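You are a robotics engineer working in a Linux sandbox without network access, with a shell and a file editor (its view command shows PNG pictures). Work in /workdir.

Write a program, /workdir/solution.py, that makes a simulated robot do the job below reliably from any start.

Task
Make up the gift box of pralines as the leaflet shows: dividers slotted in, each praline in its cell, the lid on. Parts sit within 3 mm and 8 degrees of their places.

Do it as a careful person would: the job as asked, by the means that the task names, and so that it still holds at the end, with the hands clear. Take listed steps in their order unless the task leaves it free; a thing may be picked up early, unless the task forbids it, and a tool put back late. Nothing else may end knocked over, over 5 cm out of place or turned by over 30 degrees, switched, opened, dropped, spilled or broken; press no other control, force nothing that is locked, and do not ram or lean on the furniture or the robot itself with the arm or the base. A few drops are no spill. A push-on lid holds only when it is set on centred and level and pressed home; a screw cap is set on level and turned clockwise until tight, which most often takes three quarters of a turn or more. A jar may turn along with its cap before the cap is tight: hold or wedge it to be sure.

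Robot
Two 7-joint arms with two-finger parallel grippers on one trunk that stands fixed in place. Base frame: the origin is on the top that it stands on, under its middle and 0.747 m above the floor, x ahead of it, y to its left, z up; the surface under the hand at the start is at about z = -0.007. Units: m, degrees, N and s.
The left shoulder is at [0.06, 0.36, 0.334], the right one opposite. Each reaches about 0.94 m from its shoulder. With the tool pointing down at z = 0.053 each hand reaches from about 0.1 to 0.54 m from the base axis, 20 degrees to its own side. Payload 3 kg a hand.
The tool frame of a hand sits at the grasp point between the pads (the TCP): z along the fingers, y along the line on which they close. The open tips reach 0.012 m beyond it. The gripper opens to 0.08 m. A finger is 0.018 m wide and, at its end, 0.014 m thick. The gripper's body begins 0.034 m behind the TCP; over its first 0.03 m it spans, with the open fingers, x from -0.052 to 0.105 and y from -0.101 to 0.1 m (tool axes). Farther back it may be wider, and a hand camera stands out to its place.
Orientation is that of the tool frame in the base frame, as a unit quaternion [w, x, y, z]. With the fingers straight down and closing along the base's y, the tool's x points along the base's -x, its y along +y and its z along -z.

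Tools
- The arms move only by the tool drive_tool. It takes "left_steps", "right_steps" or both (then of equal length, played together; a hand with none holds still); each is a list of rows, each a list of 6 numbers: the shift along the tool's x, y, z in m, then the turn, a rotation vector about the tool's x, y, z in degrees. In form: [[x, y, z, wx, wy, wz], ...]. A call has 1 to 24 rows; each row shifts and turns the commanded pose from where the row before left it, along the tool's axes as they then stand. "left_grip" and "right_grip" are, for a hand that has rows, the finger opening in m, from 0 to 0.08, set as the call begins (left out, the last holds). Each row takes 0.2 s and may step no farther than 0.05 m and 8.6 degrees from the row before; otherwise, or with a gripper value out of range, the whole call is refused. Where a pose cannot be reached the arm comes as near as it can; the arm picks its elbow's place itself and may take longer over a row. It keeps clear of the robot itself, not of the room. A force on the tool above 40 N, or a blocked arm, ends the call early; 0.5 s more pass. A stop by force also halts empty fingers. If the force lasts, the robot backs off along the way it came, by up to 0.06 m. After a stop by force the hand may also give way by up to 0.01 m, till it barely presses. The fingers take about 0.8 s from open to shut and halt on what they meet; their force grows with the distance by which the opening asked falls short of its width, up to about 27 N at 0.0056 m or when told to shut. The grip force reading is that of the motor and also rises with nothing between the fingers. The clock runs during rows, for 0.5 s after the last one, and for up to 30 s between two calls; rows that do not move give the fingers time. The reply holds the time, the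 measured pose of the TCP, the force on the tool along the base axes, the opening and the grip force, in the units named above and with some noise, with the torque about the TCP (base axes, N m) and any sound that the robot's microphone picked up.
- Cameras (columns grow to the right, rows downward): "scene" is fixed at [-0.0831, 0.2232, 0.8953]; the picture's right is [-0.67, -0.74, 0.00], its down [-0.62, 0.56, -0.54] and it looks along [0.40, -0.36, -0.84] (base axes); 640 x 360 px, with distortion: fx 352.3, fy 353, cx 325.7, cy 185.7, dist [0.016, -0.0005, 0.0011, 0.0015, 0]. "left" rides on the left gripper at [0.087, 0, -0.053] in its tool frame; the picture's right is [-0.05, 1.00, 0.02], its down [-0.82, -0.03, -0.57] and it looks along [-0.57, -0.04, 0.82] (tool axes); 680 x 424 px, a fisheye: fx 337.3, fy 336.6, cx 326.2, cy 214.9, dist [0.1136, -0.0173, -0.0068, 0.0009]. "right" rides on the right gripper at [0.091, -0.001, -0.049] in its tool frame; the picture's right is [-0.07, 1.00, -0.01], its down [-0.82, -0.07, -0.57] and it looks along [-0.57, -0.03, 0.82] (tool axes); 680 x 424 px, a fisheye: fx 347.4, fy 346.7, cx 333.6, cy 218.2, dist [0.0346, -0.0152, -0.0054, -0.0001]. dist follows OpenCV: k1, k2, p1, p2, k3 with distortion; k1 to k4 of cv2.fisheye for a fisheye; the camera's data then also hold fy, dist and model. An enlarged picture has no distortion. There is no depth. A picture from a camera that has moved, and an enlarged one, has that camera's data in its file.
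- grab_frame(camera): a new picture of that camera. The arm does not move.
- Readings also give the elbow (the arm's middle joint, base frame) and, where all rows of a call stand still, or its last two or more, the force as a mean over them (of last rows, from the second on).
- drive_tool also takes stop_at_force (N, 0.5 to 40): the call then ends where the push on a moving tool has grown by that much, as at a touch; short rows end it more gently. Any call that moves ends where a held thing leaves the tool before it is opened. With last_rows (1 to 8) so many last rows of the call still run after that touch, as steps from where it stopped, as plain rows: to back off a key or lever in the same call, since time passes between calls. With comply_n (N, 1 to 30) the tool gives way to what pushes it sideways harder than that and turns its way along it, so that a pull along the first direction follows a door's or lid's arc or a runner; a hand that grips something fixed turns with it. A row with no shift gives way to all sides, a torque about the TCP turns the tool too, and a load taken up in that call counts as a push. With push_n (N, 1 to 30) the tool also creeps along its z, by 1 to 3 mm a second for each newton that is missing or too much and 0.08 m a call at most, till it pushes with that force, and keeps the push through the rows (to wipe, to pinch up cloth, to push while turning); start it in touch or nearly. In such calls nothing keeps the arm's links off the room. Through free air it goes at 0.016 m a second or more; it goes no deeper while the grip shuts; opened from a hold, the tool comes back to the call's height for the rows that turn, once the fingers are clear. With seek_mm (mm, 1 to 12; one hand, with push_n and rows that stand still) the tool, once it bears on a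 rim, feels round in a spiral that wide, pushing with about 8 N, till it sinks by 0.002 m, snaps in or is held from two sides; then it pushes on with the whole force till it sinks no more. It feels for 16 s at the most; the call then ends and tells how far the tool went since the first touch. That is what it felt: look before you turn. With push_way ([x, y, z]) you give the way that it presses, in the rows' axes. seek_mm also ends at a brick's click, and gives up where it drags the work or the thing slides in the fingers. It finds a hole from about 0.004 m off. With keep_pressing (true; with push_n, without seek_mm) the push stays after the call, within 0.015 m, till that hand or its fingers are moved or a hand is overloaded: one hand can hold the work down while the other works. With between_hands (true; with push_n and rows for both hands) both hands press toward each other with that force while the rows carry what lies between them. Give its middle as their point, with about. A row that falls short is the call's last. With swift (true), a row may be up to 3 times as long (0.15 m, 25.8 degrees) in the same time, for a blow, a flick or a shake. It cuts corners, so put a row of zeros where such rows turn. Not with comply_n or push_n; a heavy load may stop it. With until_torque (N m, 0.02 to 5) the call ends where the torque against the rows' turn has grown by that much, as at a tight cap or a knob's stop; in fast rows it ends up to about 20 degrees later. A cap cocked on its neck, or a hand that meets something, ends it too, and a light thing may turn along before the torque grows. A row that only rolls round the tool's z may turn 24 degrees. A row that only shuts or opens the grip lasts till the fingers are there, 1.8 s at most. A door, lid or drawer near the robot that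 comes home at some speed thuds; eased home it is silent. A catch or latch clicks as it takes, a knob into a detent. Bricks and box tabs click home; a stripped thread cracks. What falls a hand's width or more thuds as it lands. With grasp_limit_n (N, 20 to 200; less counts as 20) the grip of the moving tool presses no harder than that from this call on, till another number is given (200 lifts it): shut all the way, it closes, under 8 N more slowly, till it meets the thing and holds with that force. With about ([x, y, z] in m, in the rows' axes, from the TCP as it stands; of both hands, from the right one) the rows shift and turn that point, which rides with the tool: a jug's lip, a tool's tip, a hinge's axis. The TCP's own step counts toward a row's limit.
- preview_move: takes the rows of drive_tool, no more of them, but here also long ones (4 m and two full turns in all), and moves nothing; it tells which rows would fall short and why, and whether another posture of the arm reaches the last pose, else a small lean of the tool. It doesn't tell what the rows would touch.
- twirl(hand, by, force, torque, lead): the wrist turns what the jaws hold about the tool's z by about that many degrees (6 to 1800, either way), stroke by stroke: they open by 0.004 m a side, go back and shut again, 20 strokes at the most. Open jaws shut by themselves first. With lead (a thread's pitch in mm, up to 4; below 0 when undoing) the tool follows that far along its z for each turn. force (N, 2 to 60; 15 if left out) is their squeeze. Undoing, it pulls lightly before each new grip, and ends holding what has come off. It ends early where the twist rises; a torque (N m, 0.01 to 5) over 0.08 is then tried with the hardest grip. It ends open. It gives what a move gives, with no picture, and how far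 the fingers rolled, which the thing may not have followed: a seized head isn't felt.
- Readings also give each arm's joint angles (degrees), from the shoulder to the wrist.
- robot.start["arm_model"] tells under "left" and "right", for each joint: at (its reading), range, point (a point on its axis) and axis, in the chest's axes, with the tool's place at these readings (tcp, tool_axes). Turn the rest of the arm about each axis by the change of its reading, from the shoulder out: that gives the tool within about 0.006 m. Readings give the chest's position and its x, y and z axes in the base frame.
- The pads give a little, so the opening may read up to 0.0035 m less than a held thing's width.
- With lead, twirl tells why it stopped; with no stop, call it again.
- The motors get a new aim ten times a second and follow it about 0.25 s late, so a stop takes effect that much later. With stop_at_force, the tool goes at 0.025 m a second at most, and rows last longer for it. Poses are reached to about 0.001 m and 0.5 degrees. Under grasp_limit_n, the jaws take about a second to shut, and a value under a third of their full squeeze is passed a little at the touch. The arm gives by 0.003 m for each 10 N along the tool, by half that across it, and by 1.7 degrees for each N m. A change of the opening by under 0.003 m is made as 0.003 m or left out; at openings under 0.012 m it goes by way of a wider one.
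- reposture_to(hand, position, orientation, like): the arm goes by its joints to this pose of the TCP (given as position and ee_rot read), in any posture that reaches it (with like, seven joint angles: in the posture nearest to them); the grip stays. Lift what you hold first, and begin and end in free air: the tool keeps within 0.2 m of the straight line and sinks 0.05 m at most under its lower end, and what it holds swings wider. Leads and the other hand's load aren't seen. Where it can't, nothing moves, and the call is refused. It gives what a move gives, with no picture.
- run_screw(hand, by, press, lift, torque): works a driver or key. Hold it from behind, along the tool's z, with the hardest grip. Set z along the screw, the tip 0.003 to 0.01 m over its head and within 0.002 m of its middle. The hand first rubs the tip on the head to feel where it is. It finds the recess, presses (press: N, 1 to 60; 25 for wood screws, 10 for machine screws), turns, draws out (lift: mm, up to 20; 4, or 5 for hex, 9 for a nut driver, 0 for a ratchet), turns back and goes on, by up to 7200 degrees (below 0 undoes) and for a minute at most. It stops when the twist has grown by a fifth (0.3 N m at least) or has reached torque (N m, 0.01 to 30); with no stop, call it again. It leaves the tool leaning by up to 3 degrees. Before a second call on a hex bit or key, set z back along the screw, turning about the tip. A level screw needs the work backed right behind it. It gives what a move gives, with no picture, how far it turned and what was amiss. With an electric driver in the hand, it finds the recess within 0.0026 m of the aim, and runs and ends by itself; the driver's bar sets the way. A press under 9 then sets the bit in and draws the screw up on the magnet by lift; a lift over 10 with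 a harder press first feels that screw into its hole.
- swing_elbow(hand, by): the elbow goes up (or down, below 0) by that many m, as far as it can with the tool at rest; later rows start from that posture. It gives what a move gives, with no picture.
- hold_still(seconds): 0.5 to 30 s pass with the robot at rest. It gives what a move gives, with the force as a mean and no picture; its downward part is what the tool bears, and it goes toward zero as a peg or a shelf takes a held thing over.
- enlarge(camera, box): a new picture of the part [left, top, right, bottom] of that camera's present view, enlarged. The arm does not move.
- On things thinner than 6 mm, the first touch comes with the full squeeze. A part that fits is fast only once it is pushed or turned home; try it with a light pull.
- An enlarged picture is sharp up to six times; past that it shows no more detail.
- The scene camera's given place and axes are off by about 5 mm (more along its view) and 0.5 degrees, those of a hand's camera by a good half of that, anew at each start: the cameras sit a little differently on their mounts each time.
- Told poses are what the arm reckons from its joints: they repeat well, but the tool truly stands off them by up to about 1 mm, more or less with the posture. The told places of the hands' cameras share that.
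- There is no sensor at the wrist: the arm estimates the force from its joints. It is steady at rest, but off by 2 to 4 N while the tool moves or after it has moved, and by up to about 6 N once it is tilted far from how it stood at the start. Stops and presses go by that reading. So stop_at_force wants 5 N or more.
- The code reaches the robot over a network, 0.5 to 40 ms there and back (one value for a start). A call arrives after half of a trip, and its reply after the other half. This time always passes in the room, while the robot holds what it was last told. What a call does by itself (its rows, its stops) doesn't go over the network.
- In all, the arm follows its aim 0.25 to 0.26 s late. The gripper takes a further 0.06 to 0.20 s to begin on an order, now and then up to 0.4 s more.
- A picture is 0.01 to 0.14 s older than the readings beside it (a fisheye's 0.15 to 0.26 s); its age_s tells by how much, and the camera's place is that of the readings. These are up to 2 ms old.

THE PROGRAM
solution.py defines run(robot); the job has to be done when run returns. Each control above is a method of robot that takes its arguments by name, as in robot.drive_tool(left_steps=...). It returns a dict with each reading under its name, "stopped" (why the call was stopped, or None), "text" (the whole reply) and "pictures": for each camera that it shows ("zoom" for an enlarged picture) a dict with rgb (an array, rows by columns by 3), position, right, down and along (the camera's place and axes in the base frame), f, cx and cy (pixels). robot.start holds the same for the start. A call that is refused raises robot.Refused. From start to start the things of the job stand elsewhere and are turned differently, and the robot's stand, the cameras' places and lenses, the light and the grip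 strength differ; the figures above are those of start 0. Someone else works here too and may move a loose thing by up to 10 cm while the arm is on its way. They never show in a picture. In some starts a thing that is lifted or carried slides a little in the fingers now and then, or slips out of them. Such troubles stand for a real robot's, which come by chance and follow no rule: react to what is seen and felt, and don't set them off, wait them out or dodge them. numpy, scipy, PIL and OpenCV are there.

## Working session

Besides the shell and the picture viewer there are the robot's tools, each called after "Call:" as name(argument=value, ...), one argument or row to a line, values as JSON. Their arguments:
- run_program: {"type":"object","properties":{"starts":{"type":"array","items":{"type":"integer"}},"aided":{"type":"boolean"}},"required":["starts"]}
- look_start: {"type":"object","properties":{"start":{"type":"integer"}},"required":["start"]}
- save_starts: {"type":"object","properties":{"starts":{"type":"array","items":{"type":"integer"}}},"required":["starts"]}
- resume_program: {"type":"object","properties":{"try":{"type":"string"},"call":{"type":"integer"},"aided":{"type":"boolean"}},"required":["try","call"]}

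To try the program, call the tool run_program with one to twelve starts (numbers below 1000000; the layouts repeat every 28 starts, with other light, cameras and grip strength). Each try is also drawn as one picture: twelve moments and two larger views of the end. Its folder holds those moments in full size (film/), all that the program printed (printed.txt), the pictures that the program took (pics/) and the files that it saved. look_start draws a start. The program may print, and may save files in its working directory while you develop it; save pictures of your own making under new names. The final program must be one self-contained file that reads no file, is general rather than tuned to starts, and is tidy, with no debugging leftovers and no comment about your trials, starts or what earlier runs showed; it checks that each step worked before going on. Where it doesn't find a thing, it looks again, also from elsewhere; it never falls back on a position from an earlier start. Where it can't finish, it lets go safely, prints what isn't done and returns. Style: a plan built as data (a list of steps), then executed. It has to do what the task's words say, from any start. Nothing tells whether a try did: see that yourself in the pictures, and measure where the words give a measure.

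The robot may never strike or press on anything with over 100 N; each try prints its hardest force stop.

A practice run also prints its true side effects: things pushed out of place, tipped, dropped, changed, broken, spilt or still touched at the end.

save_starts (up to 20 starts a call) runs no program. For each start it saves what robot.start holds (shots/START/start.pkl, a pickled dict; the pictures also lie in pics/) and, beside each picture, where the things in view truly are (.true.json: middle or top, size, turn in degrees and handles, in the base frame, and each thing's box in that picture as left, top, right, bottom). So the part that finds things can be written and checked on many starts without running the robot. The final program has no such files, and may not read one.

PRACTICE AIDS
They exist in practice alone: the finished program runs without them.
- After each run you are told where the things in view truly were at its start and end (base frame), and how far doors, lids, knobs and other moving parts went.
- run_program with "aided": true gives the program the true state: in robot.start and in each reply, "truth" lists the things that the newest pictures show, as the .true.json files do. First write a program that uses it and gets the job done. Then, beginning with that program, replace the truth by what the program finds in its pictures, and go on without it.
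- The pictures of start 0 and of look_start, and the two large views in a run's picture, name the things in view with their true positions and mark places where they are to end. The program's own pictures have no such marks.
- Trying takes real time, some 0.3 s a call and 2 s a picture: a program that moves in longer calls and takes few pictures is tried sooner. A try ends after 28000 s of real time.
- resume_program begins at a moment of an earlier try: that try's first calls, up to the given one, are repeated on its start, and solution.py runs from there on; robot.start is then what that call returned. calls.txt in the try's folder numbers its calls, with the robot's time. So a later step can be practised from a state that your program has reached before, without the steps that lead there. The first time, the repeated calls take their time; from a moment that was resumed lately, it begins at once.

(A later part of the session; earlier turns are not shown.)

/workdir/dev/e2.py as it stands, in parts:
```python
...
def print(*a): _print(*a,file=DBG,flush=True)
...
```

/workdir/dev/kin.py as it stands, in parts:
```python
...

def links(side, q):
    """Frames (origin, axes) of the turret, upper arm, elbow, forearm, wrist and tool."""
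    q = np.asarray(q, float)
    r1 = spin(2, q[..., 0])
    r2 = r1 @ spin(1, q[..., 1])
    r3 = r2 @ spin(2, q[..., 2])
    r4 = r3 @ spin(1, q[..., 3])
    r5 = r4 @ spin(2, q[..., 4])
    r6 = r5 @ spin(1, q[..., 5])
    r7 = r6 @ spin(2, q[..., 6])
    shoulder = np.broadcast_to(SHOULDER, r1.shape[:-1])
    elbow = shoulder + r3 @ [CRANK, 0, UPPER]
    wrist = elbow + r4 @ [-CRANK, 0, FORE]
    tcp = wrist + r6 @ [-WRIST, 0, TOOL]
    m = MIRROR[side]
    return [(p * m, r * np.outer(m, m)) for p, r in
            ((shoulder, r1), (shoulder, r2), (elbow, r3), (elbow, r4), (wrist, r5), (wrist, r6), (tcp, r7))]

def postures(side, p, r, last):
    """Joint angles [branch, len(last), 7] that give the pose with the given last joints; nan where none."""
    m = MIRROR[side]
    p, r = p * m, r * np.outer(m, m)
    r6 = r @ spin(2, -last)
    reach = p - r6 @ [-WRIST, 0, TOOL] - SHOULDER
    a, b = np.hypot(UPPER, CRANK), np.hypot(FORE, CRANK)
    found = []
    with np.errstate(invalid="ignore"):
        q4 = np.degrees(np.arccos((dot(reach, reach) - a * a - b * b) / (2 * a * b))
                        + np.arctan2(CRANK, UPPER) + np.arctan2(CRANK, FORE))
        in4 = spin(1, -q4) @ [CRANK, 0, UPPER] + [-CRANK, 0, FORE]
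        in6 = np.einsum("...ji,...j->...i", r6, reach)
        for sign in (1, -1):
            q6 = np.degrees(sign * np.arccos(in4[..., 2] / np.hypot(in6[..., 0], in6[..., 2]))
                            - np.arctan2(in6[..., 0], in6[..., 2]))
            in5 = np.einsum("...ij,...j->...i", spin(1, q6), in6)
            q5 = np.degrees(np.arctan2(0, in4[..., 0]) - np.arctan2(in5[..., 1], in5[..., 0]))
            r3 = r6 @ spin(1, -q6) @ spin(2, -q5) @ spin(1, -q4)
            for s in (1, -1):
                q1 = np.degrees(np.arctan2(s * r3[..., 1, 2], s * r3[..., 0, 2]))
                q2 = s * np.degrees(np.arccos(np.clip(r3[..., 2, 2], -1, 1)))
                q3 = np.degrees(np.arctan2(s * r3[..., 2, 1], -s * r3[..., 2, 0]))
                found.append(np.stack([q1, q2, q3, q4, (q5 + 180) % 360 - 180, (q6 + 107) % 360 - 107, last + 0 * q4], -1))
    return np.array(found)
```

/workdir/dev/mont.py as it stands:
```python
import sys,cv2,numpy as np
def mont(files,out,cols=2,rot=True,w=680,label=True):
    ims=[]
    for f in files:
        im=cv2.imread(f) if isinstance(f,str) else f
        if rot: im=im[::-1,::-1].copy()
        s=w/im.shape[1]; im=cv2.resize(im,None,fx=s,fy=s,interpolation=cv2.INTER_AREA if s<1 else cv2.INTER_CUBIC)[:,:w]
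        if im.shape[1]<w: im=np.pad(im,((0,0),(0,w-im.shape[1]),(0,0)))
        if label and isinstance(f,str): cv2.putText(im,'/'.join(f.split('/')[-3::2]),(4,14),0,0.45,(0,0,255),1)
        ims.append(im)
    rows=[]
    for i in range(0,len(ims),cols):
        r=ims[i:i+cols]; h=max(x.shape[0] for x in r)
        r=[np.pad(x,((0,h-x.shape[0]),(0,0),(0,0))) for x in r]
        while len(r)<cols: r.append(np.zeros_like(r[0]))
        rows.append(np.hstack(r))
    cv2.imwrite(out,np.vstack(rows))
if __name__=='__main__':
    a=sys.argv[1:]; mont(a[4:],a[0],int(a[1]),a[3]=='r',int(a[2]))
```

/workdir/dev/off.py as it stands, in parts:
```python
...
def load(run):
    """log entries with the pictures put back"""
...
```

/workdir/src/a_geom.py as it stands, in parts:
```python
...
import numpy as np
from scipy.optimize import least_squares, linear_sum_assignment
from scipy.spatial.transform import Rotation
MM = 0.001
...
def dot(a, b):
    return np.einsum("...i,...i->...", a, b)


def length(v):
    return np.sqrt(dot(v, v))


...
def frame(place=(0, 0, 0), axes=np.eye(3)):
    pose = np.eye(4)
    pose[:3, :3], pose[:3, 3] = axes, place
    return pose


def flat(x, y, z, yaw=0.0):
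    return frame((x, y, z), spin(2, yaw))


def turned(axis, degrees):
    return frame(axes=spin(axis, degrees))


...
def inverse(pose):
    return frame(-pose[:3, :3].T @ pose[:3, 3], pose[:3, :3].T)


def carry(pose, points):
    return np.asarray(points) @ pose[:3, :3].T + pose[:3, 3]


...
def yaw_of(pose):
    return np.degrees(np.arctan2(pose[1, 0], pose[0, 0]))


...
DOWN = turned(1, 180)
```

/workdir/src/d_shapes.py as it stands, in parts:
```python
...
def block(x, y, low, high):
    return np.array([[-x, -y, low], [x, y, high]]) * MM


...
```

View /workdir/v/a.png

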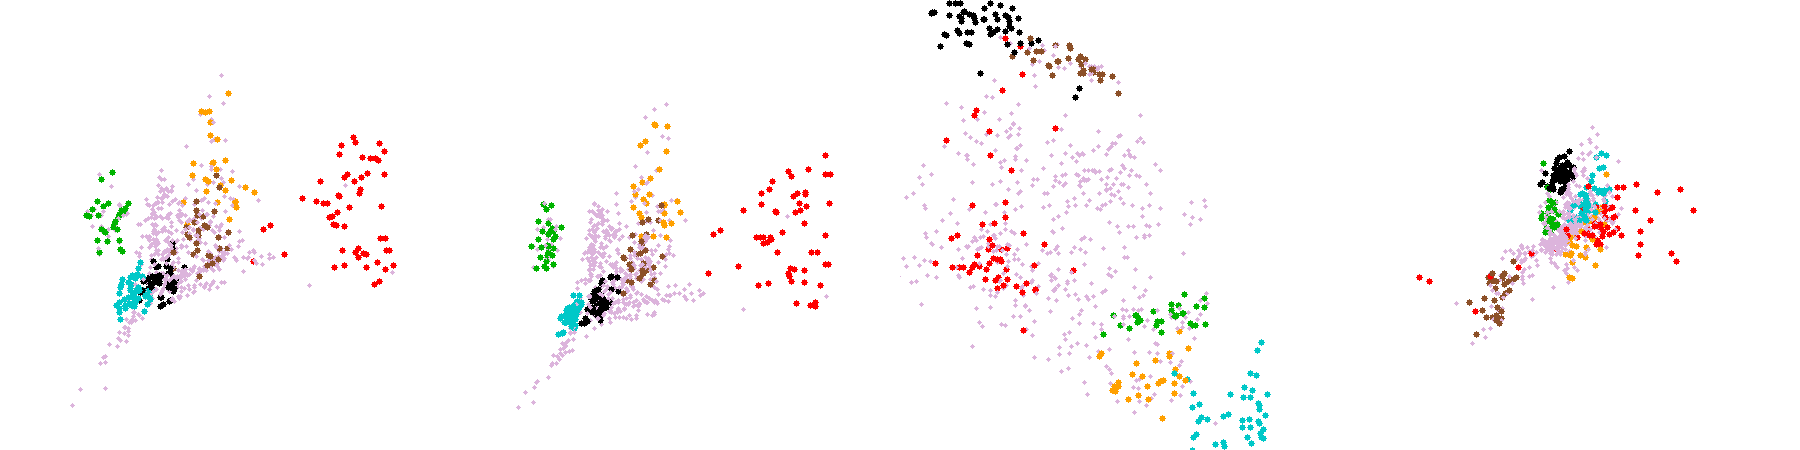

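```bash
cd /workdir; python - <<'E'
k=open('dev/kin.py').read()
body=k[k.index('def links'):]
head='''# ---------------------------------------------------------------- the arms' postures and paths

SHOULDER = np.array([0.06, -0.36, 0.334])
UPPER, CRANK, FORE, WRIST, TOOL = 0.316, 0.0825, 0.384, 0.088, 0.207
LIMITS = np.array([[-164, 164], [-99, 99], [-164, 164], [6, 174], [-164, 164], [-33, 179], [-209, 119]], float)
MIRROR = {"right": np.array([1.0, 1, 1]), "left": np.array([1.0, -1, 1])}

# Balls (x, y, z, radius in mm) that cover each link of the right arm, and the robot's fixed parts.
LINK_BALLS = [np.array(balls) * MM for balls in (
    [(0, -80, 0, 60), (0, -30, 0, 60), (0, -40, -60, 60), (0, 0, -120, 60), (0, 0, -170, 60)],
    [(0, 30, 0, 60), (0, 80, 0, 60), (0, 40, 60, 60), (0, 0, 120, 60), (0, 0, 170, 60)],
    [(-82, 0, -100, 60), (-50, 30, -40, 55), (0, 60, 0, 55), (0, 20, 0, 55)],
    [(-80, 0, 95, 60), (0, -20, 0, 55), (0, -60, 0, 55), (-50, -30, 40, 55)],
    [(0, 0, -220, 60), (0, 50, -180, 50), (0, 80, -130, 35), (0, 90, -70, 35), (0, 70, 0, 55)],
    [(0, 0, 0, 50), (-85, 0, 10, 48), (-85, 0, -40, 50)],
    [(0, 0, -135, 47), (0, -70, -120, 25), (90, 0, -56, 20), (55, 0, -75, 15), (-40, 0, -70, 20),
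     *((0, y, z, 29) for y in (-75, -40, 0, 40, 75) for z in (-85, -62))])]
FIXED_BALLS = np.array([*((x, y, 50, 80) for x in (60, -20) for y in (360, -360)), (0, 0, 30, 50), (45, 0, 90, 30),
                        *((-11 * k, 0, 120 + 50 * k, 33) for k in range(12))]) * MM
NO_BALLS = np.zeros((0, 4))


'''
tail='''

def tool_pose(side, q):
    return frame(*links(side, q)[-1])


def jacobian(side, q):
    """Shift (m) and turn (rad) of the tool for a radian of each joint."""
    frames = links(side, q)
    columns = []
    for (origin, axes), k in zip(frames, (2, 1, 2, 1, 2, 1, 2)):
        axis = axes[..., k] * (MIRROR[side][1] if k == 2 else 1)
        columns.append(np.concatenate([np.cross(axis, frames[-1][0] - origin), axis], -1))
    return np.stack(columns, -1)


def risen(side, q, height):
    """The postures that the least turning of the joints gives as the tool goes straight up."""
    for _ in range(5):
        q = q + np.degrees(np.linalg.pinv(jacobian(side, q))[..., 2] * height / 5)
    return q


def slack_of(q):
    return np.minimum(q - LIMITS[:, 0], LIMITS[:, 1] - q)


def balls_of(side, q, load=NO_BALLS):
    groups = [*LINK_BALLS[:-1], np.vstack([LINK_BALLS[-1], load * [*MIRROR[side], 1]])]
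    middles = [origin[..., None, :] + (group[:, :3] * MIRROR[side]) @ np.swapaxes(axes, -1, -2)
               for (origin, axes), group in zip(links(side, q), groups)]
    return np.concatenate(middles, -2), np.vstack(groups)[:, 3]


class Room:
    """What one arm has to keep clear of: the robot, the table and the blocks (pose, [low, high]) on it."""

    def __init__(self, side, other_posture, table, blocks):
        self.side, self.table = side, table
        middles, radii = balls_of("left" if side == "right" else "right", other_posture)
        self.balls = np.vstack([np.column_stack([middles, radii]), FIXED_BALLS])
        self.blocks = [(inverse(pose @ frame(body.mean(0))), np.ptp(body, axis=0) / 2) for pose, body in blocks]

    def gaps(self, q, load=NO_BALLS):
        """The free space round each ball of the arm and its load."""
        middles, radii = balls_of(self.side, q, load)
        moving, hand = middles[..., 10:, :], middles[..., 22:, :]
        gaps = (length(moving[..., None, :] - self.balls[:, :3]) - self.balls[:, 3]).min(-1)
        gaps = np.minimum(gaps, moving[..., 2] - self.table)
        for back, half in self.blocks:
            beyond = np.abs(carry(back, moving)) - half
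            gaps = np.minimum(gaps, length(np.maximum(beyond, 0)) + np.minimum(beyond.max(-1), 0))
        own = (length(hand[..., None, :] - middles[..., None, :10, :]) - radii[:10]).min(-1)
        gaps[..., 12:] = np.minimum(gaps[..., 12:], own)
        return gaps - radii[10:]

    def stances(self, pose, rise):
        """Postures with the tool so far over a pose that can go straight down to it, and their awkwardness."""
        q = postures(self.side, pose[:3, 3], pose[:3, :3], np.arange(-200.0, 112, 4)).reshape(-1, 7)
        q = q[(slack_of(np.nan_to_num(q, nan=999)) > 4).all(1)]
        ends = np.stack([q, risen(self.side, q, rise)])
        slack, gap = slack_of(ends).min(0), self.gaps(ends).min((0, 2))
        agility = np.linalg.svd(jacobian(self.side, ends) * np.repeat([1, 0.3], 3)[:, None], compute_uv=False)[..., -1].min(0)
        cost = (3 * (np.maximum(1 - slack / [30, 25, 30, 12, 30, 20, 25], 0) ** 2).sum(1)
                + 6 * np.maximum(1 - gap / 0.03, 0) ** 2 + 6 * np.maximum(1 - agility / 0.08, 0) ** 2)
        fine = (slack.min(1) > 3) & (gap > 0.004) & (agility > 0.025)
        return ends[1, fine], cost[fine]

    def path(self, start, goal, load, attempt):
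        """Postures from start to goal that keep the tool's height and lean and stay clear; None if none is found."""
        count = int(np.clip(np.abs(goal - start).max() / 10 + 4, 4, 24))
        share = np.linspace(0, 1, count + 1)[:, None]
        way = start + share * (goal - start)
        way += np.sin(np.pi * share) * np.random.default_rng(attempt).normal(size=7) * min(12 * attempt, 45)
        ends = np.array([np.r_[tool_pose(self.side, q)[2]] for q in (start, goal)])
        wanted = (ends[0] + share * (ends[1] - ends[0]))[1:-1, None]
        given = self.gaps(way[[0, -1]], load).min(0)
        margin = np.minimum(given, 0.035)

        def faults(q):
            place, axes = links(self.side, q)[-1]
            bearing = (np.concatenate([axes[..., 2, :], place[..., 2:]], -1) - wanted) * [20, 20, 20, 150]
            return np.concatenate([bearing, 900 * np.maximum(margin - self.gaps(q, load), 0),
                                   2.5 * np.maximum(8 - slack_of(q), 0)], -1)

        inner = count - 1
        springs = np.kron(2 * np.eye(inner) - np.eye(inner, k=1) - np.eye(inner, k=-1), np.eye(7))
        for _ in range(40):
            tried = faults(way[1:-1, None] + 0.05 * np.eye(8, 7, -1))
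            rates = (tried[:, 1:] - tried[:, :1]) / 0.05
            stiffness = springs + block_diag(*(rates @ np.swapaxes(rates, 1, 2) + 0.3 * np.eye(7)))
            pull = np.diff(way, 2, axis=0) - dot(rates, tried[:, :1])
            step = np.linalg.solve(stiffness, pull.ravel()).reshape(-1, 7)
            way[1:-1] += 0.7 * step * min(1, 12 / np.abs(step).max(initial=1e-9))
            if np.abs(step).max() < 0.3:
                break
        dense = np.vstack([way[:-1] + k * np.diff(way, axis=0) for k in (0.25, 0.5, 0.75, 1)])
        clear = (self.gaps(dense, load) > np.minimum(given - 0.004, 0.008)).all() and slack_of(way[1:]).min() > 2
        return way if clear else None


'''
open('src/f_arm.py','w').write(head+body.replace("\ndef postures","\n\ndef postures")+tail)
s=open('src/a_geom.py').read()
s=s.replace("from scipy.optimize","from scipy.linalg import block_diag\nfrom scipy.optimize")
open('src/a_geom.py','w').write(s)
E
cat > dev/t_reach.py <<'E'
from lib import *
from multiprocessing import Pool
LY=pickle.load(open('dev/layouts.pkl','rb'))
PARK=np.array([-50,-25,0,130,0,70,-45.])
def sized(p,s): return frame(p[:3,3]*s,p[:3,:3])
def one(i):
    d=LY[i]; s=d['scale']
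    pr=[r[4] for r in sorted(d['pralines'],key=lambda r:-r[2]-(r[0]!='?'))[:12]]
    bl=[(d['box'],block(131,51,0,30)*s),(d['rack'],block(124,66,0,21)*s),(d['lid'],LID*s),(d['lid'],BOW*s)]+[(p,PRALINE*s) for p in pr]
    if i!=13: bl.append((d['leaflet']@LEAFLET_FACE,LEAFLET*1.1))
    R={h:Room(h,PARK,d['z'],bl) for h in ('left','right')}
    def c(h,poses): return min([R[h].stances(p,.05)[1].min(initial=99) for p in poses])
    out=[]
    for tilts in ((0,),(0,12,-15,-30)):
        o=[]
        def best(pk,pl): 
            v={(h,t):c(h,[p@DOWN@turned(1,t) for p in pk])+c(h,[p@DOWN@turned(1,t) for p in pl]) for h in R for t in -np.array(tilts)}
            k=min(v,key=v.get); return v[k],k
        for k in range(6):
            offs=(-.02,.02) if k else (0,)
            slot=flat((k-3)*.04,0,.0036,90) if k else flat(0,0,.0036)
            o.append(min(best([d['rack']@sized(RACK_SEATS[k],s)@turned(2,a)@flat(x,0,.016) for a in (0,180)],[d['box']@sized(slot,s)@turned(2,a)@flat(x,0,.016) for a in (0,180)]) for x in offs))
        lid=best([d['lid']@flat(0,0,.05,a) for a in (90,270)],[d['box']@flat(0,0,.055,a) for a in (90,270)])
        pk=[min(c('right',[p@flat(0,0,.027,a)@DOWN@turned(1,-t) for a in range(0,360,45)]) for t in tilts) for p in sorted(pr,key=lambda p:length(p[:3,3]-SHOULDER))[:2]]
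        pl=[min(c('right',[d['box']@flat(x*s,y*s,.031,a)@DOWN@turned(1,-t) for a in range(45,360,90)]) for t in tilts) for x in (-.1,.1) for y in (-.02,.02)]
        out.append('div %4.1f %-13s lid %4.1f %s pick %4.1f cell %4.1f'%(max(o)[0],max(o)[1][0]+str(max(o)[1][1]),lid[0],lid[1][0][0],max(pk),max(pl)))
    return '%2d '%i+' | '.join(out)
if __name__=='__main__':
    print(tool_pose('right',PARK))
    for t in Pool(2).map(one,range(28)): print(t)
E
time python dev/t_reach.py
```

```text
[[-0.9945  0.0889  0.056   0.3423]
 [ 0.0851  0.9941 -0.0668 -0.6964]
 [-0.0616 -0.0616 -0.9962  0.437 ]
 [ 0.      0.      0.      1.    ]]
 0 div  4.5 left0         lid  0.1 l pick  0.6 cell 99.0 | div  1.8 left15        lid  0.1 l pick  0.0 cell  5.8
 1 div  3.0 left0         lid  1.7 l pick 99.0 cell  1.7 | div  2.1 left15        lid  0.5 l pick  2.5 cell  0.0
 2 div 99.3 left0         lid  0.0 l pick 99.0 cell  0.0 | div  2.4 left15        lid  0.0 l pick  2.6 cell  0.0
 3 div 99.5 left0         lid  0.1 l pick  2.8 cell  3.9 | div 99.5 left0         lid  0.1 l pick  0.4 cell  0.7
 4 div  5.1 left0         lid  0.3 l pick 99.0 cell  0.0 | div  2.5 left30        lid  0.2 l pick  8.5 cell  0.0
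 5 div 99.5 left0         lid  0.1 r pick  1.0 cell  2.6 | div  4.2 right30       lid  0.1 r pick  0.0 cell  0.3
 6 div  4.5 left0         lid  0.0 l pick 99.0 cell 99.0 | div  2.3 left-12       lid  0.0 l pick  3.0 cell  4.2
 7 div  1.0 left0         lid  0.0 r pick 99.0 cell  0.0 | div  0.7 left15        lid  0.0 r pick  1.3 cell  0.0
 8 div  6.1 left0         lid  4.6 l pick  1.0 cell  0.4 | div  2.2 left30        lid  0.3 r pick  0.0 cell  0.2
 9 div  0.5 right0        lid  0.0 l pick 99.0 cell  0.1 | div  0.5 right0        lid  0.0 l pick  1.1 cell  0.0
10 div  3.7 left0         lid  0.1 l pick 99.0 cell  0.0 | div  1.7 left30        lid  0.0 l pick  5.0 cell  0.0
11 div  5.1 left0         lid  0.1 l pick  3.1 cell  0.0 | div  1.9 left30        lid  0.1 l pick  0.2 cell  0.0
12 div  0.3 right0        lid  0.0 l pick  4.8 cell  0.0 | div  0.3 right0        lid  0.0 l pick  0.2 cell  0.0
13 div 99.0 left0         lid  1.1 r pick 99.0 cell 99.0 | div  4.5 left15        lid  1.1 r pick  5.2 cell  0.0
14 div  2.2 left0         lid  2.4 l pick 99.0 cell  0.0 | div  0.5 left15        lid  0.0 l pick  2.0 cell  0.0
15 div 102.4 right0        lid  3.5 l pick 99.0 cell 99.0 | div  4.4 left-12       lid  1.6 l pick  2.9 cell  0.5
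16 div  2.2 right0        lid  0.1 l pick  2.6 cell  4.4 | div  0.6 left-12       lid  0.1 l pick  0.4 cell  0.7
17 div  1.0 right0        lid  0.0 l pick  3.2 cell  0.0 | div  0.4 right-12      lid  0.0 l pick  0.3 cell  0.0
18 div 99.4 left0         lid  0.0 l pick  1.5 cell 99.0 | div  3.1 left15        lid  0.0 l pick  0.0 cell  4.1
19 div 99.3 left0         lid  0.0 l pick 99.0 cell  0.0 | div  3.3 left-12       lid  0.0 l pick  3.2 cell  0.0
20 div  5.2 left0         lid  0.0 l pick  0.5 cell 99.0 | div  1.5 right15       lid  0.0 l pick  0.0 cell  1.2
21 div 99.5 left0         lid  0.1 l pick 99.0 cell  2.5 | div  2.5 right30       lid  0.1 l pick  3.8 cell  0.6
22 div  5.7 right0        lid  0.0 l pick 99.0 cell 99.0 | div  1.2 left15        lid  0.0 l pick  4.0 cell  4.6
23 div 99.5 left0         lid  0.1 r pick  0.0 cell  2.0 | div  2.8 right30       lid  0.1 r pick  0.0 cell  0.0
24 div  2.3 right0        lid  0.1 l pick  2.7 cell  3.6 | div  2.2 right15       lid  0.1 l pick  0.3 cell  0.6
25 div  1.8 right0        lid  1.6 l pick  2.9 cell  2.0 | div  0.7 right15       lid  0.1 l pick  0.3 cell  0.0
26 div  0.4 right0        lid  0.0 l pick 99.0 cell  0.5 | div  0.4 right0        lid  0.0 l pick  1.8 cell  0.0
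27 div  0.6 left0         lid  0.0 l pick 99.0 cell  0.0 | div  0.6 left0         lid  0.0 l pick  2.6 cell  0.0
real	1m32.012s
user	2m41.197s
sys	0m0.202s
```

```bash
cd /workdir; cat > dev/x.py <<'E'
from lib import *
LY=pickle.load(open('dev/layouts.pkl','rb'))
for i in (3,5,18): print(i,[(carry(LY[i]['rack'],s[:3,3])[:2]-[.06,.36]).round(3).tolist() for s in RACK_SEATS[1:]],yaw_of(LY[i]['rack']))
for i in (4,13,10): print(i,sorted([(length(r[4][:2,3]-SHOULDER[:2]).round(3),r[0]) for r in LY[i]['pralines'] if r[2]>.7])[:3])
R=Room('right',np.array([-50,-25,0,130,0,70,-45.]),-.006,[])
for r in (.13,.15,.17,.19,.21,.24):
  o=[]
  for lean in (-15,0,15,30,45):
    best=(99,)
    for yaw in (0,180):
        pose=flat(.06+r,-.36,.02)@turned(1,lean)@turned(2,yaw)@DOWN
        q=postures('right',pose[:3,3],pose[:3,:3],np.arange(-200.,112,2)).reshape(-1,7); q=q[~np.isnan(q).any(1)]
        if not len(q): continue
        sl=np.minimum(slack_of(q),slack_of(risen('right',q,.05))); j=sl.min(1).argmax(); g=R.gaps(q[j])
        best=min(best,(-sl[j].min(),'j%d %3.0f gap%3.0f(%d) y%d'%(sl[j].argmin()+1,sl[j].min(),g.min()*1e3,g.argmin()+10,yaw)))
    o.append(best[-1])
  print(r,o)
E
python dev/x.py
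```

```text
3 [[0.072, -0.128], [0.083, -0.164], [0.094, -0.201], [0.105, -0.237], [0.116, -0.274]] -73.38172946053587
5 [[0.065, -0.153], [0.086, -0.185], [0.107, -0.217], [0.128, -0.249], [0.149, -0.281]] -56.833511739526024
18 [[0.093, -0.115], [0.095, -0.154], [0.096, -0.192], [0.098, -0.23], [0.1, -0.268]] -87.57926292486279
4 [(np.float64(0.124), 'white'), (np.float64(0.164), 'milk'), (np.float64(0.185), 'cherry')]
13 [(np.float64(0.143), 'cherry'), (np.float64(0.148), 'cherry'), (np.float64(0.151), '?')]
10 [(np.float64(0.133), '?'), (np.float64(0.18), '?'), (np.float64(0.189), '?')]
0.13 ['j4 -15 gap-78(25) y0', 'j4  -1 gap -2(30) y180', 'j5   9 gap 20(30) y180', 'j6  -1 gap  2(28) y0', 'j4   9 gap-18(28) y180']
0.15 ['j4 -15 gap-35(25) y180', 'j4   2 gap 17(30) y180', 'j6   9 gap -9(28) y0', 'j4   1 gap  9(12) y0', 'j4  12 gap-18(28) y180']
0.17 ['j4  -1 gap-40(25) y180', 'j4   5 gap 36(30) y180', 'j6   7 gap  8(28) y0', 'j4   6 gap  9(28) y180', 'j2  16 gap-18(28) y180']
0.19 ['j4   2 gap-17(25) y180', 'j4   8 gap 55(30) y180', 'j6   6 gap 27(28) y0', 'j4   9 gap  9(28) y180', 'j4  19 gap 27(30) y0']
0.21 ['j4   6 gap  4(25) y0', 'j4  11 gap 59(32) y180', 'j6   4 gap 37(28) y180', 'j4  12 gap  9(12) y0', 'j4  21 gap-18(28) y180']
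0.24 ['j4   9 gap 34(25) y0', 'j6  16 gap 52(28) y0', 'j4   8 gap 28(22) y180', 'j4  17 gap  9(28) y180', 'j4  26 gap 27(30) y0']
```

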